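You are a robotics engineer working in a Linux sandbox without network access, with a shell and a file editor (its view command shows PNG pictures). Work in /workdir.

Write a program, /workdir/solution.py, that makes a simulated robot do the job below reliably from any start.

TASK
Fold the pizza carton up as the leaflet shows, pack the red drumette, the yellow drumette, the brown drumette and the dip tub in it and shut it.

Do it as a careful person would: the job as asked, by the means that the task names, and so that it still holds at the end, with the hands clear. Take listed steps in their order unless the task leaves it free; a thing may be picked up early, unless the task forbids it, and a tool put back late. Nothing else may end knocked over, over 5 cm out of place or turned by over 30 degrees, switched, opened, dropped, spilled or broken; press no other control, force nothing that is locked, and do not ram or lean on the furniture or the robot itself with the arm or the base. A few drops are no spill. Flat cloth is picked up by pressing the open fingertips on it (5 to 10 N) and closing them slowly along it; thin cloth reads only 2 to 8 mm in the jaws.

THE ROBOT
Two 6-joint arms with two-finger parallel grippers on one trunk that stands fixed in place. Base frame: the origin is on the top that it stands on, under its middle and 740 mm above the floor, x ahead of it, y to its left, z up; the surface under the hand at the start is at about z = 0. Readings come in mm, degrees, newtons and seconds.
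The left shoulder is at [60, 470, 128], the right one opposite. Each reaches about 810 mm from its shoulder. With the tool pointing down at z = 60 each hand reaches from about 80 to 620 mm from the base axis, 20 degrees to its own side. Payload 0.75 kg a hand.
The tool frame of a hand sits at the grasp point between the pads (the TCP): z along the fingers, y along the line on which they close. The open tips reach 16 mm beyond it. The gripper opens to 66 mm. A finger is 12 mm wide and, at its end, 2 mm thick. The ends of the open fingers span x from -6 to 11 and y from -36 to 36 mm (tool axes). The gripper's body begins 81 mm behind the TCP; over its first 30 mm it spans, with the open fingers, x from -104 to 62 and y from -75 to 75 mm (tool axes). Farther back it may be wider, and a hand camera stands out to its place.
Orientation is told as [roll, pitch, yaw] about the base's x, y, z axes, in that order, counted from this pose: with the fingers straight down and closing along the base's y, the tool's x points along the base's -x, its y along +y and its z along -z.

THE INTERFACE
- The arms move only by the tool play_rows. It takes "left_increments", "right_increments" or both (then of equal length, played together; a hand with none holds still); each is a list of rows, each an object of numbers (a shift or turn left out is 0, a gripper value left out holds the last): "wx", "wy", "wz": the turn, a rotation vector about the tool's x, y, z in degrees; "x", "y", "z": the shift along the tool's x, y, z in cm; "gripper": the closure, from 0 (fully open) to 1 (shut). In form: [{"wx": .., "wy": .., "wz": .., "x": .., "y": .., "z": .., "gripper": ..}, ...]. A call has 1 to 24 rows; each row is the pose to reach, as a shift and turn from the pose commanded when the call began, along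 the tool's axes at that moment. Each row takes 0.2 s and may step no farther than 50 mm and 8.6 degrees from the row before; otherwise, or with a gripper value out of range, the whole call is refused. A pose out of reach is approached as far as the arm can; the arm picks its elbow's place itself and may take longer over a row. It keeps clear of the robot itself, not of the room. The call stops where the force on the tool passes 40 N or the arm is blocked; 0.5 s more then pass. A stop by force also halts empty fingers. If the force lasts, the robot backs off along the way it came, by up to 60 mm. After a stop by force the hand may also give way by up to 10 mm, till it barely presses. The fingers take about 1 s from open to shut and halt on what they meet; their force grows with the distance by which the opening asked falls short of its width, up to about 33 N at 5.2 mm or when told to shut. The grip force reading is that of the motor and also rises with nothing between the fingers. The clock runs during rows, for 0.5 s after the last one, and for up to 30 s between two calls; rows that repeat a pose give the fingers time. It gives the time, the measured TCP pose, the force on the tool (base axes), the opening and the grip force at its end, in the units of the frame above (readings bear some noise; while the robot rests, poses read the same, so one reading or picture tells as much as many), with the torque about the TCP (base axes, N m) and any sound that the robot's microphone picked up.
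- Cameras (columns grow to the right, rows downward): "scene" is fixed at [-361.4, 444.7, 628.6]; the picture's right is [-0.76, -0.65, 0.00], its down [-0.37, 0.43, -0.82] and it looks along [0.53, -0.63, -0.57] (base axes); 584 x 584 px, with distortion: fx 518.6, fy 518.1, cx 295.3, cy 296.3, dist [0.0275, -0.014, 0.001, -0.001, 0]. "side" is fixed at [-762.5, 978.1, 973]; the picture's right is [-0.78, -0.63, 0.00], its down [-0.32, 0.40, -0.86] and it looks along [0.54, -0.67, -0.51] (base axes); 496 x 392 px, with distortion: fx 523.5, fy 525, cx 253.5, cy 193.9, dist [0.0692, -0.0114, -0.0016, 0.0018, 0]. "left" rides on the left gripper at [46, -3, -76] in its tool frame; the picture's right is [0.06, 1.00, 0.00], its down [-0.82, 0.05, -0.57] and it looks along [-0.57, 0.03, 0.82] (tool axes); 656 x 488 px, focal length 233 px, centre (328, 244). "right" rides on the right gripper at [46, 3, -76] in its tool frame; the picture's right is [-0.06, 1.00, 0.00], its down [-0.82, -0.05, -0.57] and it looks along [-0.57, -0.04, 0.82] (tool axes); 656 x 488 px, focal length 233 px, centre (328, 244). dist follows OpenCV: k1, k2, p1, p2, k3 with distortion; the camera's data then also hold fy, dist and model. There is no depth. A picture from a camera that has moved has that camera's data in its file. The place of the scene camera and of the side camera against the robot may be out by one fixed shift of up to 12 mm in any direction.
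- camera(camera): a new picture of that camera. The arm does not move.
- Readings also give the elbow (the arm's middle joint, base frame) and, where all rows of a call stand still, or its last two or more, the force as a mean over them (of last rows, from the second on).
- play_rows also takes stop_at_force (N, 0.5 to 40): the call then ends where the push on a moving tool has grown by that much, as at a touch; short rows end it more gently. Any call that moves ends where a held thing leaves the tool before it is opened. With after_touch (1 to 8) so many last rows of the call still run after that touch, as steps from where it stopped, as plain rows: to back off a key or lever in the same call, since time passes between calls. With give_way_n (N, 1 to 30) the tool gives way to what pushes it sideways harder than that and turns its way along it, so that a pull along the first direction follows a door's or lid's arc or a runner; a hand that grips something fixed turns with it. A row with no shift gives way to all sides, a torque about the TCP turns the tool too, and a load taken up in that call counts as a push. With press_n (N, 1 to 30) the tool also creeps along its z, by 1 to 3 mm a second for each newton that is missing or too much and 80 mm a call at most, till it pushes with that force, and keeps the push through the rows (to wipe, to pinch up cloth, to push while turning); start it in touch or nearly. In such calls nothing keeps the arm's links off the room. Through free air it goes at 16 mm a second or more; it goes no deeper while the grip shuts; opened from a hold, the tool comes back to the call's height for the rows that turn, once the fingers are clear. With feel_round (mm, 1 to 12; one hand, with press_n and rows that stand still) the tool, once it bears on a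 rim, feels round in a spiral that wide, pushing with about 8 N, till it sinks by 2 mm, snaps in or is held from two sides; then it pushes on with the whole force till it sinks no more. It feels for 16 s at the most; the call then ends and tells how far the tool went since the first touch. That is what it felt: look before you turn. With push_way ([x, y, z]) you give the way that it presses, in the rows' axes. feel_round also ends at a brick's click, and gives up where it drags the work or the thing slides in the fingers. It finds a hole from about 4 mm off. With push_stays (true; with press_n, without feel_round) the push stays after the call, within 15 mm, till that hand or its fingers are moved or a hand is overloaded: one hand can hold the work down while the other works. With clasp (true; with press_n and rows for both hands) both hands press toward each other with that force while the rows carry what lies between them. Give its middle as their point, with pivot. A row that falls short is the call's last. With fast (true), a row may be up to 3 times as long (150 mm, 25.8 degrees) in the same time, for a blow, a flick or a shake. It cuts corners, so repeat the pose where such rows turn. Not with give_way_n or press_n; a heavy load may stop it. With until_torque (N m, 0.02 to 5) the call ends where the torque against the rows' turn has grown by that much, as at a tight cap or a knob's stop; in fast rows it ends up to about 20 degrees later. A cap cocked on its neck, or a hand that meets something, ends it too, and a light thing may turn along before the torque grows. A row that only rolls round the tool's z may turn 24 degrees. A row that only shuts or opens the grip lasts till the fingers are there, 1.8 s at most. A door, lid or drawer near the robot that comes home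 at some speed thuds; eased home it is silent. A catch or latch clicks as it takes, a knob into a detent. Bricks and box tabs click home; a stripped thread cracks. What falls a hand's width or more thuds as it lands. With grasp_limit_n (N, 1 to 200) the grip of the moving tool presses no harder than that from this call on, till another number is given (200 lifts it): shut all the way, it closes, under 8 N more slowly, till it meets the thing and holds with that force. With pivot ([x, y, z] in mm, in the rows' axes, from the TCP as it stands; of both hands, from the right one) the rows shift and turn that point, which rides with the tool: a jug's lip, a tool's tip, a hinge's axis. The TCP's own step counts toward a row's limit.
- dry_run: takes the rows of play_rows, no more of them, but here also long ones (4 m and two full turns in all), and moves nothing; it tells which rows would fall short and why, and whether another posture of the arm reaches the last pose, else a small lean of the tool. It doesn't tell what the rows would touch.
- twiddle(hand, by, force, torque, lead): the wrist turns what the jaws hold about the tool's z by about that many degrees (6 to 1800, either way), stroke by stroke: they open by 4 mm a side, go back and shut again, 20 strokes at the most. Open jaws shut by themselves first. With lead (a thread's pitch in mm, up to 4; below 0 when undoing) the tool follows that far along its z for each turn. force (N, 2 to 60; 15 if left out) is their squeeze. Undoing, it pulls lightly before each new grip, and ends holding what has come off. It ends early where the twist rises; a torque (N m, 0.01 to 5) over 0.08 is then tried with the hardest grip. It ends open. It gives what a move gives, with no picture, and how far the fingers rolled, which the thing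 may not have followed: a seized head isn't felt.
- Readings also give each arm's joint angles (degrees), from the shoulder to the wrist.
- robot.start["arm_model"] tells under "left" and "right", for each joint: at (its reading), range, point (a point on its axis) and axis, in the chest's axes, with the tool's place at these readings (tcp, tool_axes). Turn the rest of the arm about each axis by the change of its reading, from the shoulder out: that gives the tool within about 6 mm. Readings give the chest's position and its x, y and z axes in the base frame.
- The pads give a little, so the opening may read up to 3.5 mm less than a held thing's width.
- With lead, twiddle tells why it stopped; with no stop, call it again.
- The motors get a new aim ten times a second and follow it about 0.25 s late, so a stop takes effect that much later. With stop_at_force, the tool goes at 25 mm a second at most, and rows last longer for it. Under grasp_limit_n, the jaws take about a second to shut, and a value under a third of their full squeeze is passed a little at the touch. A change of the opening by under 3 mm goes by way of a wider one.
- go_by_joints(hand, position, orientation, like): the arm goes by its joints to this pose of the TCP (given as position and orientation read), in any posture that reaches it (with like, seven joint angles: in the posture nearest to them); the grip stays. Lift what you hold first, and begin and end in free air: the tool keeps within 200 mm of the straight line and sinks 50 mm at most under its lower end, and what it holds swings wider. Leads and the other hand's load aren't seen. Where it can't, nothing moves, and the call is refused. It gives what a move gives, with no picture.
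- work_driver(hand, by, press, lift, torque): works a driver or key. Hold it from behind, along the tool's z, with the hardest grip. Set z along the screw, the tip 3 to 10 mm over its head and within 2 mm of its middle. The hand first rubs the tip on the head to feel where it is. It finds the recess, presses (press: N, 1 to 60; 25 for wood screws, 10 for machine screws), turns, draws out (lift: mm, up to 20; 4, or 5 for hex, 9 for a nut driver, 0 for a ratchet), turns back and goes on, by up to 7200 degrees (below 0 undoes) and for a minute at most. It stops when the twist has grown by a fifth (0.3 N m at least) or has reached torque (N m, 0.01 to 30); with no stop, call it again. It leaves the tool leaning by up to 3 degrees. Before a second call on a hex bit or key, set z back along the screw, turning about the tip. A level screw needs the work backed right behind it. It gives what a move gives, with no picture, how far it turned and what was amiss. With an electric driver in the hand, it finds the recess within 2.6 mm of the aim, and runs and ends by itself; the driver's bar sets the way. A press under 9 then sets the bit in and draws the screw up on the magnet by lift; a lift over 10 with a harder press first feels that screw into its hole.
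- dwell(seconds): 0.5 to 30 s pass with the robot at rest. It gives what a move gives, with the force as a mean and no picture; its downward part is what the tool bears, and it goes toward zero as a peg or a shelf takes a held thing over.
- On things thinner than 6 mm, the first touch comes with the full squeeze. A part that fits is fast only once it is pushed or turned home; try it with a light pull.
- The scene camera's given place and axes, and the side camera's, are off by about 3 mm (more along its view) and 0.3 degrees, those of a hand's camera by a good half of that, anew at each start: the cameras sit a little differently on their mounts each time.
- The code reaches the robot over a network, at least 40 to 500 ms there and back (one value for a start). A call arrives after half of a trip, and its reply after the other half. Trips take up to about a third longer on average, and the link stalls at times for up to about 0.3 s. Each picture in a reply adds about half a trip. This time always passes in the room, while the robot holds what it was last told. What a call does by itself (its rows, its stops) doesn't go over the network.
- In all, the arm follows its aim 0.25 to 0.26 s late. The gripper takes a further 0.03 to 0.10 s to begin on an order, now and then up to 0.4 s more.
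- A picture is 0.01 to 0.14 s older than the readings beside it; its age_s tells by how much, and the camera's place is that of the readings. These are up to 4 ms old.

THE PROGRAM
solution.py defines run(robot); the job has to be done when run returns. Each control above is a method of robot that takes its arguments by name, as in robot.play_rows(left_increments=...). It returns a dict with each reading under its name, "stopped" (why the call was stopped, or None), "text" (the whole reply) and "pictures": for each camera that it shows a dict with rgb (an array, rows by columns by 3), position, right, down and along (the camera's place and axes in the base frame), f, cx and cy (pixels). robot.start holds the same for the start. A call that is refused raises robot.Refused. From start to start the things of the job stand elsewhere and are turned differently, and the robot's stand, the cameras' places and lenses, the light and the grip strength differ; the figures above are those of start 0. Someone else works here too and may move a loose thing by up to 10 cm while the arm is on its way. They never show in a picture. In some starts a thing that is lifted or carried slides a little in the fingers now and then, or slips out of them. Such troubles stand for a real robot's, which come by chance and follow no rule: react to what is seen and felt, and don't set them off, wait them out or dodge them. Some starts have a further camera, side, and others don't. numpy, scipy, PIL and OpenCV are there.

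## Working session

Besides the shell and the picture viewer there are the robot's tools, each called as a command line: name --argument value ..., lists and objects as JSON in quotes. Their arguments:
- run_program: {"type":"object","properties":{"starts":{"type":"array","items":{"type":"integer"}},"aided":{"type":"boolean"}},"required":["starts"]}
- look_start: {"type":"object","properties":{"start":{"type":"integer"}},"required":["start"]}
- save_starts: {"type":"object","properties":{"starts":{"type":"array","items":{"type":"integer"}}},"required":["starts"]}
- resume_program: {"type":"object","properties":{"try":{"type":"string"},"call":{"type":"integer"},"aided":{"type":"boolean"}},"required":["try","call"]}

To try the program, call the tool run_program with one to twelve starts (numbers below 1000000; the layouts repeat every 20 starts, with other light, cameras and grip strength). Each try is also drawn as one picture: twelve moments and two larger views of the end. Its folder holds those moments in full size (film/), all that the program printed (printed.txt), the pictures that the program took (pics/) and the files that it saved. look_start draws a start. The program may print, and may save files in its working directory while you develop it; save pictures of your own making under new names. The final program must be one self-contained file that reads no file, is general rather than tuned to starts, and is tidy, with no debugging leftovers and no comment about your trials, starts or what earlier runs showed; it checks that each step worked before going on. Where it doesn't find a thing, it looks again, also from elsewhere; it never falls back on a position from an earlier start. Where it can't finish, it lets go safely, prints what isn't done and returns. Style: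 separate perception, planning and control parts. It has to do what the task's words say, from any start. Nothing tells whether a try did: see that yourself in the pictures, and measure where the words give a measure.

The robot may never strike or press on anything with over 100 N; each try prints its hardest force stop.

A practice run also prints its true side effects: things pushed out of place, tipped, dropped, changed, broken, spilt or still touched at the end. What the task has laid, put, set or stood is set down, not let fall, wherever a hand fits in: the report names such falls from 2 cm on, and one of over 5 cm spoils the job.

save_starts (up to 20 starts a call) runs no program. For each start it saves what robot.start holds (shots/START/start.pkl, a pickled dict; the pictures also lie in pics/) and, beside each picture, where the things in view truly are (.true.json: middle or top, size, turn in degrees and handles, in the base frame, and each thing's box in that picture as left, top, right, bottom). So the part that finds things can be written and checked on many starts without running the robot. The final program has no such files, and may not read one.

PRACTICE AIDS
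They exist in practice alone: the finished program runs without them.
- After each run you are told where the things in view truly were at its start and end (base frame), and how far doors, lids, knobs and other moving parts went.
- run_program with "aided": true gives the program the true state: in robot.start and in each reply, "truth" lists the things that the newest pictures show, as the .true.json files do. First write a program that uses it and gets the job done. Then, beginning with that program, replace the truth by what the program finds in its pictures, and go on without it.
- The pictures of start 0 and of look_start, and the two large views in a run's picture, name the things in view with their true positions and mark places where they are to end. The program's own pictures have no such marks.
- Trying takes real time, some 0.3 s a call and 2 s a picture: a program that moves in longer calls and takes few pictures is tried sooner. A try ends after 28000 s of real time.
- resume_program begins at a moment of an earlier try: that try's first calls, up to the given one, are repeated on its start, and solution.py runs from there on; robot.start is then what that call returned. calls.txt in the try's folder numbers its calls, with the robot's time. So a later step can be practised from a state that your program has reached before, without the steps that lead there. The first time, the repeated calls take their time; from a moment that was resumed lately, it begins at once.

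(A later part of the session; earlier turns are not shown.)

run_program --starts '[120,121,124,128,131,134,135,136,138,139]' --aided true

```text
start 120: the program ran to its end; ended at 1218 s after 588 calls; force stops 0; side effects: none; picture: runs/102_start120/film.png
truly, at the start (base frame, mm): pizza carton middle [32.0, -186.0, 2.0], turned 175.0 degrees; red drumette middle [246.0, 200.0, 18.0], turned 30.0 degrees; pizza carton inside top [31.0, -188.0, 3.0], turned 175.0 degrees; yellow drumette middle [281.0, 148.0, 19.0], turned -148.0 degrees; brown drumette middle [315.0, 98.0, 18.0], turned 38.0 degrees; dip tub middle [302.0, -92.0, 17.0], turned 98.0 degrees; oblong dish middle [281.0, 149.0, 6.0], turned 34.0 degrees; leaflet middle [476.0, -276.0, 133.0], turned -93.0 degrees; pizza carton left side middle [147.0, -197.0, 2.0], turned to 0.0 degrees (shut 90.0, open 0.0); pizza carton left front ear middle [157.0, -85.0, 2.0], turned to -0.0 degrees (shut 90.0, open 0.0); pizza carton left back ear middle [136.0, -307.0, 2.0], turned to 0.0 degrees (shut 90.0, open 0.0); pizza carton inner wall middle [47.0, -22.0, 2.0], turned to -0.0 degrees (shut 90.0, open 0.0); pizza carton wall top middle [45.0, -48.0, 2.0], turned to -0.0 degrees (shut 90.0, open 0.0); pizza carton front wall middle [42.0, -76.0, 2.0], turned to -0.0 degrees (shut 90.0, open 0.0); pizza carton left lid wing middle [116.0, -414.0, 2.0], turned to 0.0 degrees (shut 90.0, open 0.0); pizza carton back wall middle [21.0, -296.0, 2.0], turned to -0.0 degrees (shut 90.0, open 0.0)
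truly, at the end (base frame, mm): pizza carton middle [253.0, -82.0, 2.0], turned 179.0 degrees; red drumette middle [301.0, -62.0, 17.0], turned -89.0 degrees; pizza carton inside top [253.0, -83.0, 3.0], turned 179.0 degrees; yellow drumette middle [254.0, -60.0, 18.0], turned 87.0 degrees; brown drumette middle [205.0, -58.0, 17.0], turned -90.0 degrees; dip tub middle [227.0, -131.0, 20.0], turned 158.0 degrees; oblong dish middle [281.0, 149.0, 6.0], turned 34.0 degrees; pizza carton wall top middle [254.0, 2.0, 50.0], turned to 89.4 degrees (shut 90.0, open 0.0); pizza carton right front ear middle [191.0, 2.0, 26.0], turned to 89.6 degrees (shut 90.0, open 0.0); pizza carton front wall middle [254.0, 5.0, 26.0], turned to 89.4 degrees (shut 90.0, open 0.0); pizza carton inner wall middle [254.0, -2.0, 26.0], turned to 89.7 degrees (shut 90.0, open 0.0); pizza carton lid flap middle [254.0, -6.0, 29.0], turned to 88.8 degrees (shut 90.0, open 0.0); pizza carton left front ear middle [316.0, 1.0, 26.0], turned to 89.6 degrees (shut 90.0, open 0.0)
truly, parts that move: pizza carton left side turns from 90 (shut) to 0 (open) degrees: 0 at the start, 0 to 132 on the way, 89.2 at the end; pizza carton left front ear turns from 90 (shut) to 0 (open) degrees: -0 at the start, -0 to 128.3 on the way, 89.6 at the end; pizza carton left back ear turns from 90 (shut) to 0 (open) degrees: 0 at the start, 0 to 90 on the way, 89.5 at the end; pizza carton inner wall turns from 90 (shut) to 0 (open) degrees: -0 at the start, -0 to 109.4 on the way, 89.7 at the end; pizza carton wall top turns from 90 (shut) to 0 (open) degrees: -0 at the start, -0.1 to 98.7 on the way, 89.4 at the end; pizza carton front wall turns from 90 (shut) to 0 (open) degrees: -0 at the start, -0 to 97.1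 on the way, 89.4 at the end; pizza carton left lid wing turns from 90 (shut) to 0 (open) degrees: 0 at the start, 0 to 172 on the way, 95.4 at the end; pizza carton back wall turns from 90 (shut) to 0 (open) degrees: -0 at the start, -1.3 to 90.5 on the way, 89 at the end

start 121: the program ran to its end; ended at 1682 s after 688 calls; force stops 0; side effects: none; picture: runs/102_start121/film.png
truly, at the start (base frame, mm): pizza carton middle [56.0, -229.0, 2.0], turned -162.0 degrees; red drumette middle [343.0, 180.0, 18.0], turned 24.0 degrees; pizza carton inside top [57.0, -231.0, 3.0], turned -162.0 degrees; yellow drumette middle [372.0, 125.0, 19.0], turned -154.0 degrees; brown drumette middle [401.0, 71.0, 18.0], turned 32.0 degrees; dip tub middle [139.0, 93.0, 17.0], turned -139.0 degrees; oblong dish middle [372.0, 125.0, 6.0], turned 28.0 degrees; leaflet middle [477.0, -301.0, 133.0], turned -79.0 degrees; pizza carton left side middle [166.0, -193.0, 2.0], turned to 0.0 degrees (shut 90.0, open 0.0); pizza carton left back ear middle [200.0, -298.0, 2.0], turned to 0.0 degrees (shut 90.0, open 0.0); pizza carton left front ear middle [131.0, -87.0, 2.0], turned to -0.0 degrees (shut 90.0, open 0.0); pizza carton left lid wing middle [224.0, -405.0, 2.0], turned to 0.0 degrees (shut 90.0, open 0.0); pizza carton back wall middle [90.0, -334.0, 2.0], turned to -0.0 degrees (shut 90.0, open 0.0); pizza carton front wall middle [22.0, -124.0, 2.0], turned to -0.0 degrees (shut 90.0, open 0.0); pizza carton wall top middle [13.0, -98.0, 2.0], turned to -0.0 degrees (shut 90.0, open 0.0); pizza carton lid middle [123.0, -435.0, 2.0], turned to 0.0 degrees (shut 90.0, open 0.0)
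truly, at the end (base frame, mm): pizza carton middle [229.0, -83.0, 2.0], turned -173.0 degrees; red drumette middle [272.0, -56.0, 17.0], turned -84.0 degrees; pizza carton inside top [229.0, -84.0, 3.0], turned -173.0 degrees; yellow drumette middle [226.0, -57.0, 18.0], turned 97.0 degrees; brown drumette middle [180.0, -66.0, 17.0], turned -83.0 degrees; dip tub middle [210.0, -131.0, 20.0], turned 138.0 degrees; pizza carton left back ear middle [304.0, -159.0, 26.0], turned to 86.6 degrees (shut 90.0, open 0.0); pizza carton lid middle [251.0, -262.0, 86.0], turned to 27.3 degrees (shut 90.0, open 0.0); pizza carton left lid wing middle [334.0, -239.0, 100.0], turned to 95.5 degrees (shut 90.0, open 0.0); pizza carton back wall middle [242.0, -191.0, 12.0], turned to 24.5 degrees (shut 90.0, open 0.0); pizza carton right back ear middle [175.0, -175.0, 26.0], turned to 86.4 degrees (shut 90.0, open 0.0); pizza carton right lid wing middle [165.0, -260.0, 100.0], turned to 95.3 degrees (shut 90.0, open 0.0); pizza carton wall top middle [218.0, 0.0, 50.0], turned to 87.3 degrees (shut 90.0, open 0.0); pizza carton left side middle [320.0, -71.0, 26.0], turned to 89.0 degrees (shut 90.0, open 0.0); pizza carton lid flap middle [257.0, -308.0, 169.0], turned to 49.7 degrees (shut 90.0, open 0.0); pizza carton left front ear middle [280.0, 8.0, 26.0], turned to 89.6 degrees (shut 90.0, open 0.0)
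truly, parts that move: pizza carton left side turns from 90 (shut) to 0 (open) degrees: 0 at the start, 0 to 132.4 on the way, 89 at the end; pizza carton left back ear turns from 90 (shut) to 0 (open) degrees: 0 at the start, -0.6 to 91.9 on the way, 86.6 at the end; pizza carton left front ear turns from 90 (shut) to 0 (open) degrees: -0 at the start, -0.1 to 122.1 on the way, 89.6 at the end; pizza carton left lid wing turns from 90 (shut) to 0 (open) degrees: 0 at the start, 0 to 172 on the way, 95.5 at the end; pizza carton back wall turns from 90 (shut) to 0 (open) degrees: -0 at the start, -0.4 to 90.2 on the way, 24.5 at the end; pizza carton front wall turns from 90 (shut) to 0 (open) degrees: -0 at the start, -0.7 to 95.9 on the way, 89.4 at the end; pizza carton wall top turns from 90 (shut) to 0 (open) degrees: -0 at the start, -0 to 98.6 on the way, 87.3 at the end; pizza carton lid turns from 90 (shut) to 0 (open) degrees: 0 at the start, -0.7 to 71.6 on the way, 27.3 at the end

start 124: the program ran to its end; ended at 1518 s after 684 calls; force stops 0; side effects: none; picture: runs/102_start124/film.png
truly, at the start (base frame, mm): pizza carton middle [124.0, -210.0, 2.0], turned 151.0 degrees; red drumette middle [114.0, 234.0, 18.0], turned -21.0 degrees; pizza carton inside top [123.0, -212.0, 3.0], turned 151.0 degrees; yellow drumette middle [95.0, 175.0, 19.0], turned 161.0 degrees; brown drumette middle [78.0, 116.0, 18.0], turned -13.0 degrees; dip tub middle [271.0, 67.0, 17.0], turned 92.0 degrees; leaflet middle [491.0, -135.0, 133.0], turned -103.0 degrees; pizza carton left front ear middle [280.0, -168.0, 2.0], turned to -0.0 degrees (shut 90.0, open 0.0); pizza carton left side middle [225.0, -266.0, 2.0], turned to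 0.0 degrees (shut 90.0, open 0.0); pizza carton inner wall middle [204.0, -66.0, 2.0], turned to 0.0 degrees (shut 90.0, open 0.0); pizza carton wall top middle [191.0, -89.0, 2.0], turned to -0.0 degrees (shut 90.0, open 0.0); pizza carton front wall middle [178.0, -113.0, 2.0], turned to -0.0 degrees (shut 90.0, open 0.0); oblong dish middle [95.0, 175.0, 6.0], turned -17.0 degrees; pizza carton left back ear middle [172.0, -363.0, 2.0], turned to 0.0 degrees (shut 90.0, open 0.0); pizza carton right front ear middle [77.0, -56.0, 2.0], turned to -0.0 degrees (shut 90.0, open 0.0); pizza carton back wall middle [71.0, -307.0, 2.0], turned to -0.0 degrees (shut 90.0, open 0.0)
truly, at the end (base frame, mm): pizza carton middle [194.0, -118.0, 2.0], turned -176.0 degrees; red drumette middle [240.0, -92.0, 17.0], turned -86.0 degrees; pizza carton inside top [194.0, -119.0, 3.0], turned -176.0 degrees; yellow drumette middle [193.0, -87.0, 18.0], turned 95.0 degrees; brown drumette middle [144.0, -101.0, 17.0], turned -86.0 degrees; dip tub middle [174.0, -164.0, 20.0], turned 6.0 degrees; pizza carton right back ear middle [136.0, -207.0, 26.0], turned to 86.3 degrees (shut 90.0, open 0.0); pizza carton right lid wing middle [122.0, -304.0, 88.0], turned to 92.6 degrees (shut 90.0, open 0.0); pizza carton lid middle [208.0, -308.0, 73.0], turned to 26.6 degrees (shut 90.0, open 0.0); pizza carton back wall middle [202.0, -227.0, 9.0], turned to 17.4 degrees (shut 90.0, open 0.0); pizza carton left back ear middle [265.0, -197.0, 26.0], turned to 86.4 degrees (shut 90.0, open 0.0); pizza carton wall top middle [188.0, -34.0, 50.0], turned to 89.3 degrees (shut 90.0, open 0.0); pizza carton left lid wing middle [293.0, -291.0, 88.0], turned to 94.2 degrees (shut 90.0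, open 0.0); pizza carton right side middle [102.0, -125.0, 26.0], turned to 89.2 degrees (shut 90.0, open 0.0); pizza carton right front ear middle [125.0, -39.0, 26.0], turned to 89.6 degrees (shut 90.0, open 0.0); pizza carton lid flap middle [213.0, -365.0, 149.0], turned to 50.1 degrees (shut 90.0, open 0.0)
truly, parts that move: pizza carton left front ear turns from 90 (shut) to 0 (open) degrees: -0 at the start, -0 to 112.4 on the way, 89.6 at the end; pizza carton left side turns from 90 (shut) to 0 (open) degrees: 0 at the start, 0 to 126.5 on the way, 89.2 at the end; pizza carton inner wall turns from 90 (shut) to 0 (open) degrees: 0 at the start, 0 to 109.7 on the way, 89.9 at the end; pizza carton wall top turns from 90 (shut) to 0 (open) degrees: -0 at the start, -0.1 to 98.4 on the way, 89.3 at the end; pizza carton front wall turns from 90 (shut) to 0 (open) degrees: -0 at the start, -0 to 99.2 on the way, 89.4 at the end; pizza carton left back ear turns from 90 (shut) to 0 (open) degrees: 0 at the start, 0 to 89.7 on the way, 86.4 at the end; pizza carton right front ear turns from 90 (shut) to 0 (open) degrees: -0 at the start, -0 to 133.4 on the way, 89.6 at the end; pizza carton back wall turns from 90 (shut) to 0 (open) degrees: -0 at the start, -1.4 to 90.2 on the way, 17.4 at the end

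start 128: the program ran to its end; ended at 1644 s after 831 calls; force stops 0; side effects: none; picture: runs/102_start128/film.png
truly, at the start (base frame, mm): pizza carton middle [41.0, -270.0, 2.0], turned 177.0 degrees; red drumette middle [153.0, 149.0, 18.0], turned 3.0 degrees; pizza carton inside top [41.0, -272.0, 3.0], turned 177.0 degrees; yellow drumette middle [160.0, 86.0, 19.0], turned -175.0 degrees; brown drumette middle [168.0, 26.0, 18.0], turned 11.0 degrees; dip tub middle [332.0, 21.0, 17.0], turned -18.0 degrees; leaflet middle [423.0, -346.0, 133.0], turned -91.0 degrees; oblong dish middle [160.0, 87.0, 6.0], turned 7.0 degrees; pizza carton left front ear middle [162.0, -164.0, 2.0], turned to -0.0 degrees (shut 90.0, open 0.0); pizza carton left back ear middle [150.0, -386.0, 2.0], turned to 0.0 degrees (shut 90.0, open 0.0); pizza carton left lid wing middle [134.0, -495.0, 2.0], turned to 0.0 degrees (shut 90.0, open 0.0); pizza carton left side middle [156.0, -276.0, 2.0], turned to 0.0 degrees (shut 90.0, open 0.0); pizza carton inner wall middle [50.0, -105.0, 2.0], turned to 0.0 degrees (shut 90.0, open 0.0); pizza carton wall top middle [48.0, -132.0, 2.0], turned to -0.0 degrees (shut 90.0, open 0.0); pizza carton front wall middle [47.0, -159.0, 2.0], turned to -0.0 degrees (shut 90.0, open 0.0); pizza carton back wall middle [35.0, -381.0, 2.0], turned to -0.0 degrees (shut 90.0, open 0.0)
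truly, at the end (base frame, mm): pizza carton middle [374.0, 128.0, 2.0], turned 21.0 degrees; red drumette middle [338.0, 93.0, 17.0], turned 111.0 degrees; pizza carton inside top [373.0, 130.0, 3.0], turned 21.0 degrees; yellow drumette middle [381.0, 109.0, 18.0], turned -70.0 degrees; brown drumette middle [426.0, 124.0, 17.0], turned 111.0 degrees; dip tub middle [381.0, 180.0, 20.0], turned 6.0 degrees; pizza carton left back ear middle [283.0, 185.0, 26.0], turned to 86.4 degrees (shut 90.0, open 0.0); pizza carton left lid wing middle [231.0, 265.0, 90.0], turned to 93.9 degrees (shut 90.0, open 0.0); pizza carton lid middle [307.0, 306.0, 74.0], turned to 28.3 degrees (shut 90.0, open 0.0); pizza carton back wall middle [335.0, 231.0, 9.0], turned to 17.4 degrees (shut 90.0, open 0.0); pizza carton right back ear middle [405.0, 231.0, 26.0], turned to 86.0 degrees (shut 90.0, open 0.0); pizza carton wall top middle [404.0, 50.0, 50.0], turned to 88.7 degrees (shut 90.0, open 0.0); pizza carton left side middle [288.0, 96.0, 26.0], turned to 89.1 degrees (shut 90.0, open 0.0); pizza carton right lid wing middle [391.0, 325.0, 89.0], turned to 94.6 degrees (shut 90.0, open 0.0); pizza carton left front ear middle [345.0, 28.0, 26.0], turned to 89.6 degrees (shut 90.0, open 0.0); pizza carton lid flap middle [288.0, 356.0, 152.0], turned to 52.0 degrees (shut 90.0, open 0.0)
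truly, parts that move: pizza carton left front ear turns from 90 (shut) to 0 (open) degrees: -0 at the start, -0.1 to 112.9 on the way, 89.6 at the end; pizza carton left back ear turns from 90 (shut) to 0 (open) degrees: 0 at the start, 0 to 90.2 on the way, 86.4 at the end; pizza carton left lid wing turns from 90 (shut) to 0 (open) degrees: 0 at the start, 0 to 172 on the way, 93.9 at the end; pizza carton left side turns from 90 (shut) to 0 (open) degrees: 0 at the start, 0 to 132.1 on the way, 89.1 at the end; pizza carton inner wall turns from 90 (shut) to 0 (open) degrees: 0 at the start, 0 to 110.8 on the way, 90.4 at the end; pizza carton wall top turns from 90 (shut) to 0 (open) degrees: -0 at the start, -0.1 to 98.6 on the way, 88.7 at the end; pizza carton front wall turns from 90 (shut) to 0 (open) degrees: -0 at the start, -0 to 98.7 on the way, 89.4 at the end; pizza carton back wall turns from 90 (shut) to 0 (open) degrees: -0 at the start, -0.4 to 87.7 on the way, 17.4 at the end

start 131: the program ran to its end; ended at 1467 s after 643 calls; force stops 1, the hardest at 44 N; side effects: none; picture: runs/102_start131/film.png
truly, at the start (base frame, mm): pizza carton middle [43.0, -172.0, 2.0], turned 177.0 degrees; red drumette middle [285.0, 24.0, 18.0], turned 121.0 degrees; pizza carton inside top [43.0, -174.0, 3.0], turned 177.0 degrees; yellow drumette middle [336.0, 59.0, 19.0], turned -57.0 degrees; brown drumette middle [385.0, 95.0, 18.0], turned 129.0 degrees; dip tub middle [275.0, -108.0, 17.0], turned -31.0 degrees; oblong dish middle [335.0, 59.0, 6.0], turned 125.0 degrees; pizza carton left front ear middle [165.0, -66.0, 2.0], turned to -0.0 degrees (shut 90.0, open 0.0); pizza carton left side middle [159.0,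 -178.0, 2.0], turned to 0.0 degrees (shut 90.0, open 0.0); pizza carton inner wall middle [52.0, -7.0, 2.0], turned to 0.0 degrees (shut 90.0, open 0.0); pizza carton wall top middle [51.0, -34.0, 2.0], turned to -0.0 degrees (shut 90.0, open 0.0); leaflet middle [508.0, -286.0, 133.0], turned -84.0 degrees; pizza carton front wall middle [49.0, -62.0, 2.0], turned to -0.0 degrees (shut 90.0, open 0.0); pizza carton left back ear middle [153.0, -289.0, 2.0], turned to 0.0 degrees (shut 90.0, open 0.0); pizza carton left lid wing middle [137.0, -397.0, 2.0], turned to 0.0 degrees (shut 90.0, open 0.0); pizza carton back wall middle [38.0, -283.0, 2.0], turned to -0.0 degrees (shut 90.0, open 0.0)
truly, at the end (base frame, mm): pizza carton middle [143.0, -110.0, 2.0], turned -149.0 degrees; red drumette middle [170.0, -67.0, 17.0], turned -59.0 degrees; pizza carton inside top [144.0, -112.0, 3.0], turned -149.0 degrees; yellow drumette middle [129.0, -88.0, 18.0], turned 123.0 degrees; brown drumette middle [91.0, -116.0, 17.0], turned 122.0 degrees; dip tub middle [145.0, -164.0, 20.0], turned 119.0 degrees; oblong dish middle [335.0, 59.0, 6.0], turned 125.0 degrees; pizza carton left front ear middle [153.0, -7.0, 26.0], turned to 89.6 degrees (shut 90.0, open 0.0); pizza carton wall top middle [99.0, -39.0, 50.0], turned to 86.6 degrees (shut 90.0, open 0.0)
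truly, parts that move: pizza carton left front ear turns from 90 (shut) to 0 (open) degrees: -0 at the start, -0 to 114.6 on the way, 89.6 at the end; pizza carton left side turns from 90 (shut) to 0 (open) degrees: 0 at the start, 0 to 132 on the way, 89.3 at the end; pizza carton inner wall turns from 90 (shut) to 0 (open) degrees: 0 at the start, 0 to 110.3 on the way, 92.6 at the end; pizza carton wall top turns from 90 (shut) to 0 (open) degrees: -0 at the start, -0 to 97.9 on the way, 86.6 at the end; pizza carton front wall turns from 90 (shut) to 0 (open) degrees: -0 at the start, -0 to 95.9 on the way, 89.4 at the end; pizza carton left back ear turns from 90 (shut) to 0 (open) degrees: 0 at the start, 0 to 91.6 on the way, 89.4 at the end; pizza carton left lid wing turns from 90 (shut) to 0 (open) degrees: 0 at the start, 0 to 172 on the way, 95.9 at the end; pizza carton back wall turns from 90 (shut) to 0 (open) degrees: -0 at the start, -0.6 to 89.4 on the way, 87.4 at the end

start 134: the program ran to its end; ended at 1388 s after 646 calls; force stops 2, the hardest at 42 N; side effects: none; picture: runs/102_start134/film.png
truly, at the start (base frame, mm): pizza carton middle [33.0, -179.0, 2.0], turned -154.0 degrees; red drumette middle [297.0, 80.0, 18.0], turned -2.0 degrees; pizza carton inside top [34.0, -181.0, 3.0], turned -154.0 degrees; yellow drumette middle [299.0, 17.0, 19.0], turned -180.0 degrees; brown drumette middle [301.0, -44.0, 18.0], turned 6.0 degrees; dip tub middle [356.0, -217.0, 17.0], turned -150.0 degrees; pizza carton left lid wing middle [224.0, -330.0, 2.0], turned to 0.0 degrees (shut 90.0, open 0.0); pizza carton lid flap middle [172.0, -464.0, 2.0], turned to 0.0 degrees (shut 90.0, open 0.0); pizza carton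 lid middle [128.0, -373.0, 2.0], turned to 0.0 degrees (shut 90.0, open 0.0); pizza carton left back ear middle [185.0, -227.0, 2.0], turned to 0.0 degrees (shut 90.0, open 0.0); leaflet middle [541.0, -208.0, 133.0], turned -86.0 degrees; pizza carton back wall middle [82.0, -279.0, 2.0], turned to -0.0 degrees (shut 90.0, open 0.0); pizza carton right lid wing middle [35.0, -423.0, 2.0], turned to 0.0 degrees (shut 90.0, open 0.0); pizza carton left side middle [137.0, -128.0, 2.0], turned to 0.0 degrees (shut 90.0, open 0.0); pizza carton right back ear middle [-22.0, -329.0, 2.0], turned to 0.0 degrees (shut 90.0, open 0.0)
truly, at the end (base frame, mm): pizza carton middle [132.0, -125.0, 2.0], turned -149.0 degrees; red drumette middle [158.0, -81.0, 17.0], turned -57.0 degrees; pizza carton inside top [133.0, -127.0, 3.0], turned -149.0 degrees; yellow drumette middle [117.0, -105.0, 18.0], turned 120.0 degrees; brown drumette middle [81.0, -135.0, 17.0], turned -60.0 degrees; dip tub middle [133.0, -177.0, 20.0], turned -29.0 degrees; oblong dish middle [299.0, 18.0, 6.0], turned 2.0 degrees; pizza carton left front ear middle [143.0, -22.0, 26.0], turned to 89.6 degrees (shut 90.0, open 0.0)
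truly, parts that move: pizza carton left lid wing turns from 90 (shut) to 0 (open) degrees: 0 at the start, 0 to 172 on the way, 97 at the end; pizza carton lid flap turns from 90 (shut) to 0 (open) degrees: 0 at the start, 0 to 114.2 on the way, 89.2 at the end; pizza carton lid turns from 90 (shut) to 0 (open) degrees: 0 at the start, -0.8 to 91.1 on the way, 91.1 at the end; pizza carton left back ear turns from 90 (shut) to 0 (open) degrees: 0 at the start, 0 to 89.9 on the way, 89.7 at the end; pizza carton back wall turns from 90 (shut) to 0 (open) degrees: -0 at the start, -1.4 to 90.4 on the way, 90.2 at the end; pizza carton right lid wing turns from 90 (shut) to 0 (open) degrees: 0 at the start, 0 to 172 on the way, 95.9 at the end; pizza carton left side turns from 90 (shut) to 0 (open) degrees: 0 at the start, 0 to 128.1 on the way, 89.3 at the end; pizza carton right back ear turns from 90 (shut) to 0 (open) degrees: 0 at the start, -0.6 to 90.7 on the way, 90 at the end

start 135: the program ran to its end; ended at 1595 s after 819 calls; force stops 0; side effects: wing box flap is still touched; picture: runs/102_start135/film.png
truly, at the start (base frame, mm): pizza carton middle [120.0, -146.0, 2.0], turned 179.0 degrees; red drumette middle [356.0, 182.0, 18.0], turned -121.0 degrees; pizza carton inside top [120.0, -148.0, 3.0], turned 179.0 degrees; yellow drumette middle [301.0, 210.0, 19.0], turned 61.0 degrees; brown drumette middle [246.0, 237.0, 18.0], turned -113.0 degrees; dip tub middle [334.0, -21.0, 17.0], turned 69.0 degrees; oblong dish middle [301.0, 210.0, 6.0], turned -117.0 degrees; pizza carton left front ear middle [237.0, -35.0, 2.0], turned to -0.0 degrees (shut 90.0, open 0.0); pizza carton left side middle [235.0, -148.0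, 2.0], turned to 0.0 degrees (shut 90.0, open 0.0); leaflet middle [372.0, -322.0, 133.0], turned -90.0 degrees; pizza carton left back ear middle [233.0, -258.0, 2.0], turned to 0.0 degrees (shut 90.0, open 0.0); pizza carton front wall middle [122.0, -35.0, 2.0], turned to -0.0 degrees (shut 90.0, open 0.0); pizza carton wall top middle [122.0, -8.0, 2.0], turned to -0.0 degrees (shut 90.0, open 0.0); pizza carton inner wall middle [122.0, 19.0, 2.0], turned to 0.0 degrees (shut 90.0, open 0.0); pizza carton back wall middle [118.0, -257.0, 2.0], turned to -0.0 degrees (shut 90.0, open 0.0); pizza carton left lid wing middle [221.0, -367.0, 2.0], turned to 0.0 degrees (shut 90.0, open 0.0)
truly, at the end (base frame, mm): pizza carton middle [212.0, -6.0, 2.0], turned 147.0 degrees; red drumette middle [262.0, -15.0, 17.0], turned -125.0 degrees; pizza carton inside top [211.0, -8.0, 3.0], turned 147.0 degrees; yellow drumette middle [227.0, 14.0, 18.0], turned 57.0 degrees; brown drumette middle [182.0, 36.0, 17.0], turned -124.0 degrees; dip tub middle [165.0, -32.0, 20.0], turned -23.0 degrees; pizza carton left back ear middle [219.0, -113.0, 26.0], turned to 86.3 degrees (shut 90.0, open 0.0); pizza carton back wall middle [151.0, -98.0, 8.0], turned to 15.0 degrees (shut 90.0, open 0.0); pizza carton left lid wing middle [180.0, -209.0, 82.0], turned to 93.8 degrees (shut 90.0, open 0.0); pizza carton lid middle [104.0, -170.0, 66.0], turned to 24.5 degrees (shut 90.0, open 0.0); pizza carton right back ear middle [111.0, -41.0, 26.0], turned to 86.3 degrees (shut 90.0, open 0.0); pizza carton wall top middle [258.0, 63.0, 50.0], turned to 89.2 degrees (shut 90.0, open 0.0); pizza carton left side middle [288.0, -57.0, 26.0], turned to 89.1 degrees (shut 90.0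, open 0.0); pizza carton right lid wing middle [38.0, -115.0, 82.0], turned to 95.1 degrees (shut 90.0, open 0.0); pizza carton left front ear middle [310.0, 29.0, 26.0], turned to 89.6 degrees (shut 90.0, open 0.0); pizza carton inner wall middle [255.0, 60.0, 26.0], turned to 89.9 degrees (shut 90.0, open 0.0)
truly, parts that move: pizza carton left front ear turns from 90 (shut) to 0 (open) degrees: -0 at the start, -0.2 to 124.1 on the way, 89.6 at the end; pizza carton left side turns from 90 (shut) to 0 (open) degrees: 0 at the start, 0 to 130.6 on the way, 89.1 at the end; pizza carton left back ear turns from 90 (shut) to 0 (open) degrees: 0 at the start, -0.5 to 90.4 on the way, 86.3 at the end; pizza carton front wall turns from 90 (shut) to 0 (open) degrees: -0 at the start, -0.1 to 97.8 on the way, 89.4 at the end; pizza carton wall top turns from 90 (shut) to 0 (open) degrees: -0 at the start, -0 to 98.5 on the way, 89.2 at the end; pizza carton inner wall turns from 90 (shut) to 0 (open) degrees: 0 at the start, 0 to 109.7 on the way, 89.9 at the end; pizza carton back wall turns from 90 (shut) to 0 (open) degrees: -0 at the start, -0.8 to 89.9 on the way, 15 at the end; pizza carton left lid wing turns from 90 (shut) to 0 (open) degrees: 0 at the start, 0 to 172 on the way, 93.8 at the end

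start 136: the program ran to its end; ended at 987 s after 542 calls; force stops 0; side effects: none; picture: runs/102_start136/film.png
truly, at the start (base frame, mm): pizza carton middle [82.0, -183.0, 2.0], turned -170.0 degrees; red drumette middle [34.0, 135.0, 18.0], turned 107.0 degrees; pizza carton inside top [82.0, -185.0, 3.0], turned -170.0 degrees; yellow drumette middle [92.0, 157.0, 19.0], turned -71.0 degrees; brown drumette middle [149.0, 179.0, 18.0], turned 115.0 degrees; dip tub middle [286.0, -81.0, 17.0], turned -131.0 degrees; leaflet middle [515.0, -137.0, 133.0], turned -88.0 degrees; pizza carton left front ear middle [177.0, -53.0, 2.0], turned to -0.0 degrees (shut 90.0, open 0.0); pizza carton left lid wing middle [222.0, -382.0, 2.0], turned to 0.0 degrees (shut 90.0, open 0.0); pizza carton left back ear middle [214.0, -273.0, 2.0], turned to 0.0 degrees (shut 90.0, open 0.0); oblong dish middle [92.0, 157.0, 6.0], turned 111.0 degrees; pizza carton left side middle [196.0, -164.0, 2.0], turned to 0.0 degrees (shut 90.0, open 0.0); pizza carton inner wall middle [55.0, -21.0, 2.0], turned to 0.0 degrees (shut 90.0, open 0.0); pizza carton wall top middle [59.0, -47.0, 2.0], turned to -0.0 degrees (shut 90.0, open 0.0); pizza carton front wall middle [64.0, -74.0, 2.0], turned to -0.0 degrees (shut 90.0, open 0.0); pizza carton lid middle [118.0, -397.0, 2.0], turned to 0.0 degrees (shut 90.0, open 0.0)
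truly, at the end (base frame, mm): pizza carton middle [229.0, -12.0, 2.0], turned -169.0 degrees; red drumette middle [274.0, 19.0, 17.0], turned -79.0 degrees; pizza carton inside top [230.0, -14.0, 3.0], turned -169.0 degrees; yellow drumette middle [225.0, 14.0, 18.0], turned -84.0 degrees; brown drumette middle [177.0, 5.0, 17.0], turned 103.0 degrees; dip tub middle [215.0, -62.0, 20.0], turned 61.0 degrees; oblong dish middle [92.0, 157.0, 6.0], turned 111.0 degrees; pizza carton wall top middle [214.0, 70.0, 50.0], turned to 88.2 degrees (shut 90.0, open 0.0); pizza carton left front ear middle [275.0, 82.0, 26.0], turned to 89.6 degrees (shut 90.0, open 0.0); pizza carton front wall middle [213.0, 73.0, 26.0], turned to 89.4 degrees (shut 90.0, open 0.0); pizza carton inner wall middle [214.0, 66.0, 26.0], turned to 91.0 degrees (shut 90.0, open 0.0); pizza carton lid flap middle [215.0, 63.0, 30.0], turned to 88.5 degrees (shut 90.0, open 0.0); pizza carton right front ear middle [152.0, 58.0, 26.0], turned to 89.6 degrees (shut 90.0, open 0.0); pizza carton lid middle [231.0, -18.0, 49.0], turned to 91.4 degrees (shut 90.0, open 0.0); pizza carton left lid wing middle [314.0, 1.0, 31.0], turned to 95.2 degrees (shut 90.0, open 0.0); pizza carton left side middle [320.0, 5.0, 26.0], turned to 89.1 degrees (shut 90.0, open 0.0)
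truly, parts that move: pizza carton left front ear turns from 90 (shut) to 0 (open) degrees: -0 at the start, -0.1 to 123.4 on the way, 89.6 at the end; pizza carton left lid wing turns from 90 (shut) to 0 (open) degrees: 0 at the start, 0 to 172 on the way, 95.2 at the end; pizza carton left back ear turns from 90 (shut) to 0 (open) degrees: 0 at the start, -0.7 to 90 on the way, 89.6 at the end; pizza carton left side turns from 90 (shut) to 0 (open) degrees: 0 at the start, 0 to 131.1 on the way, 89.1 at the end; pizza carton inner wall turns from 90 (shut) to 0 (open) degrees: 0 at the start, 0 to 109.9 on the way, 91 at the end; pizza carton wall top turns from 90 (shut) to 0 (open) degrees: -0 at the start, -0.2 to 98 on the way, 88.2 at the end; pizza carton front wall turns from 90 (shut) to 0 (open) degrees: -0 at the start, -0.1 to 98.9 on the way, 89.4 at the end; pizza carton lid turns from 90 (shut) to 0 (open) degrees: 0 at the start, -0.7 to 91.4 on the way, 91.4 at the end

start 138: the program ran to its end; ended at 1233 s after 591 calls; force stops 0; side effects: none; picture: runs/102_start138/film.png
truly, at the start (base frame, mm): pizza carton middle [-1.0, -258.0, 2.0], turned 175.0 degrees; red drumette middle [356.0, 200.0, 18.0], turned -117.0 degrees; pizza carton inside top [-1.0, -260.0, 3.0], turned 175.0 degrees; yellow drumette middle [299.0, 224.0, 19.0], turned 65.0 degrees; brown drumette middle [242.0, 248.0, 18.0], turned -109.0 degrees; dip tub middle [375.0, -7.0, 17.0], turned 20.0 degrees; leaflet middle [332.0, -347.0, 133.0], turned -87.0 degrees; oblong dish middle [299.0, 224.0, 6.0], turned -113.0 degrees; pizza carton left front ear middle [125.0, -157.0, 2.0], turned to -0.0 degrees (shut 90.0, open 0.0); pizza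 carton left side middle [114.0, -269.0, 2.0], turned to 0.0 degrees (shut 90.0, open 0.0); pizza carton left back ear middle [104.0, -379.0, 2.0], turned to 0.0 degrees (shut 90.0, open 0.0); pizza carton front wall middle [9.0, -148.0, 2.0], turned to -0.0 degrees (shut 90.0, open 0.0); pizza carton wall top middle [12.0, -121.0, 2.0], turned to -0.0 degrees (shut 90.0, open 0.0); pizza carton inner wall middle [15.0, -94.0, 2.0], turned to 0.0 degrees (shut 90.0, open 0.0)
truly, at the end (base frame, mm): pizza carton middle [198.0, -9.0, 2.0], turned 26.0 degrees; red drumette middle [167.0, -51.0, 17.0], turned 112.0 degrees; pizza carton inside top [197.0, -7.0, 3.0], turned 26.0 degrees; yellow drumette middle [209.0, -33.0, 18.0], turned -64.0 degrees; brown drumette middle [247.0, -11.0, 17.0], turned 118.0 degrees; dip tub middle [198.0, 46.0, 20.0], turned 135.0 degrees; oblong dish middle [299.0, 224.0, 6.0], turned -113.0 degrees; pizza carton right back ear middle [220.0, 95.0, 26.0], turned to 89.5 degrees (shut 90.0, open 0.0); pizza carton back wall middle [160.0, 70.0, 26.0], turned to 88.7 degrees (shut 90.0, open 0.0); leaflet middle [332.0, -347.0, 133.0], turned -87.0 degrees; pizza carton right lid wing middle [274.0, 31.0, 30.0], turned to 94.9 degrees (shut 90.0, open 0.0); pizza carton right side middle [281.0, 31.0, 26.0], turned to 89.2 degrees (shut 90.0, open 0.0); pizza carton lid middle [195.0, -3.0, 49.0], turned to 91.9 degrees (shut 90.0, open 0.0)
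truly, parts that move: pizza carton left front ear turns from 90 (shut) to 0 (open) degrees: -0 at the start, -0.4 to 121.5 on the way, 89.6 at the end; pizza carton left side turns from 90 (shut) to 0 (open) degrees: 0 at the start, 0 to 131.4 on the way, 89.2 at the end; pizza carton left back ear turns from 90 (shut) to 0 (open) degrees: 0 at the start, 0 to 91 on the way, 89.5 at the end; pizza carton front wall turns from 90 (shut) to 0 (open) degrees: -0 at the start, -0 to 98.9 on the way, 89.4 at the end; pizza carton wall top turns from 90 (shut) to 0 (open) degrees: -0 at the start, -0 to 98.7 on the way, 90.1 at the end; pizza carton inner wall turns from 90 (shut) to 0 (open) degrees: 0 at the start, 0 to 109.4 on the way, 89.1 at the end; pizza carton right side turns from 90 (shut) to 0 (open) degrees: 0 at the start, 0 to 129.4 on the way, 89.2 at the end; pizza carton right front ear turns from 90 (shut) to 0 (open) degrees: -0 at the start, -0.2 to 119.9 on the way, 89.6 at the end

start 139: the program ran to its end; ended at 1956 s after 862 calls; force stops 1, the hardest at 42 N; side effects: wing box lid is still touched; picture: runs/102_start139/film.png
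truly, at the start (base frame, mm): pizza carton middle [110.0, -187.0, 2.0], turned 155.0 degrees; red drumette middle [52.0, 216.0, 18.0], turned 47.0 degrees; pizza carton inside top [110.0, -188.0, 3.0], turned 155.0 degrees; yellow drumette middle [100.0, 176.0, 19.0], turned -131.0 degrees; brown drumette middle [147.0, 138.0, 18.0], turned 55.0 degrees; dip tub middle [372.0, 60.0, 17.0], turned 156.0 degrees; leaflet middle [395.0, -232.0, 133.0], turned -91.0 degrees; pizza carton left front ear middle [262.0, -133.0, 2.0], turned to -0.0 degrees (shut 90.0, open 0.0); pizza carton inner wall middle [180.0, -37.0, 2.0], turned to 0.0 degrees (shut 90.0, open 0.0); pizza carton wall top middle [168.0, -61.0, 2.0], turned to -0.0 degrees (shut 90.0, open 0.0); pizza carton front wall middle [157.0, -86.0, 2.0], turned to -0.0 degrees (shut 90.0, open 0.0); pizza carton left side middle [215.0, -235.0, 2.0], turned to 0.0 degrees (shut 90.0, open 0.0); oblong dish middle [99.0, 177.0, 6.0], turned 51.0 degrees; pizza carton right front ear middle [53.0, -36.0, 2.0], turned to -0.0 degrees (shut 90.0, open 0.0); pizza carton left back ear middle [169.0, -335.0, 2.0], turned to 0.0 degrees (shut 90.0, open 0.0); pizza carton right side middle [5.0, -138.0, 2.0], turned to 0.0 degrees (shut 90.0, open 0.0)
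truly, at the end (base frame, mm): pizza carton middle [229.0, -12.0, 8.0], turned 81.0 degrees; red drumette middle [56.0, 209.0, 18.0], turned 45.0 degrees; pizza carton inside top [227.0, -12.0, 9.0], turned 81.0 degrees; yellow drumette middle [97.0, 172.0, 19.0], turned -128.0 degrees; brown drumette middle [148.0, 129.0, 18.0], turned 53.0 degrees; dip tub middle [549.0, 75.0, 17.0], turned -115.0 degrees; pizza carton right side middle [243.0, 77.0, 38.0], turned to 89.1 degrees (shut 90.0, open 0.0); pizza carton right front ear middle [321.0, 34.0, 37.0], turned to 89.6 degrees (shut 90.0, open 0.0); pizza carton right back ear middle [155.0, 64.0, 37.0], turned to 85.9 degrees (shut 90.0, open 0.0); pizza carton wall top middle [310.0, -29.0, 56.0], turned to 89.6 degrees (shut 90.0, open 0.0); pizza carton inner wall middle [307.0, -27.0, 32.0], turned to 89.5 degrees (shut 90.0, open 0.0); pizza carton front wall middle [314.0, -28.0, 32.0], turned to 89.4 degrees (shut 90.0, open 0.0); pizza carton right lid wing middle [80.0, 92.0, 123.0], turned to 93.5 degrees (shut 90.0, open 0.0); oblong dish middle [101.0, 170.0, 6.0], turned 49.0 degrees; pizza carton back wall middle [127.0, 4.0, 25.0], turned to 46.6 degrees (shut 90.0, open 0.0); pizza carton left front ear middle [300.0, -89.0, 28.0], turned to 89.6 degrees (shut 90.0, open 0.0)
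truly, parts that move: pizza carton left front ear turns from 90 (shut) to 0 (open) degrees: -0 at the start, -0.1 to 133.9 on the way, 89.6 at the end; pizza carton inner wall turns from 90 (shut) to 0 (open) degrees: 0 at the start, 0 to 109.3 on the way, 89.5 at the end; pizza carton wall top turns from 90 (shut) to 0 (open) degrees: -0 at the start, -0 to 98.3 on the way, 89.6 at the end; pizza carton front wall turns from 90 (shut) to 0 (open) degrees: -0 at the start, -12.5 to 98.6 on the way, 89.4 at the end; pizza carton left side turns from 90 (shut) to 0 (open) degrees: 0 at the start, 0 to 132.3 on the way, 89.1 at the end; pizza carton right front ear turns from 90 (shut) to 0 (open) degrees: -0 at the start, -0.1 to 120 on the way, 89.6 at the end; pizza carton left back ear turns from 90 (shut) to 0 (open) degrees: 0 at the start, -1.3 to 90 on the way, 85.9 at the end; pizza carton right side turns from 90 (shut) to 0 (open) degrees: 0 at the start, 0 to 131.6 on the way, 89.1 at the end
```

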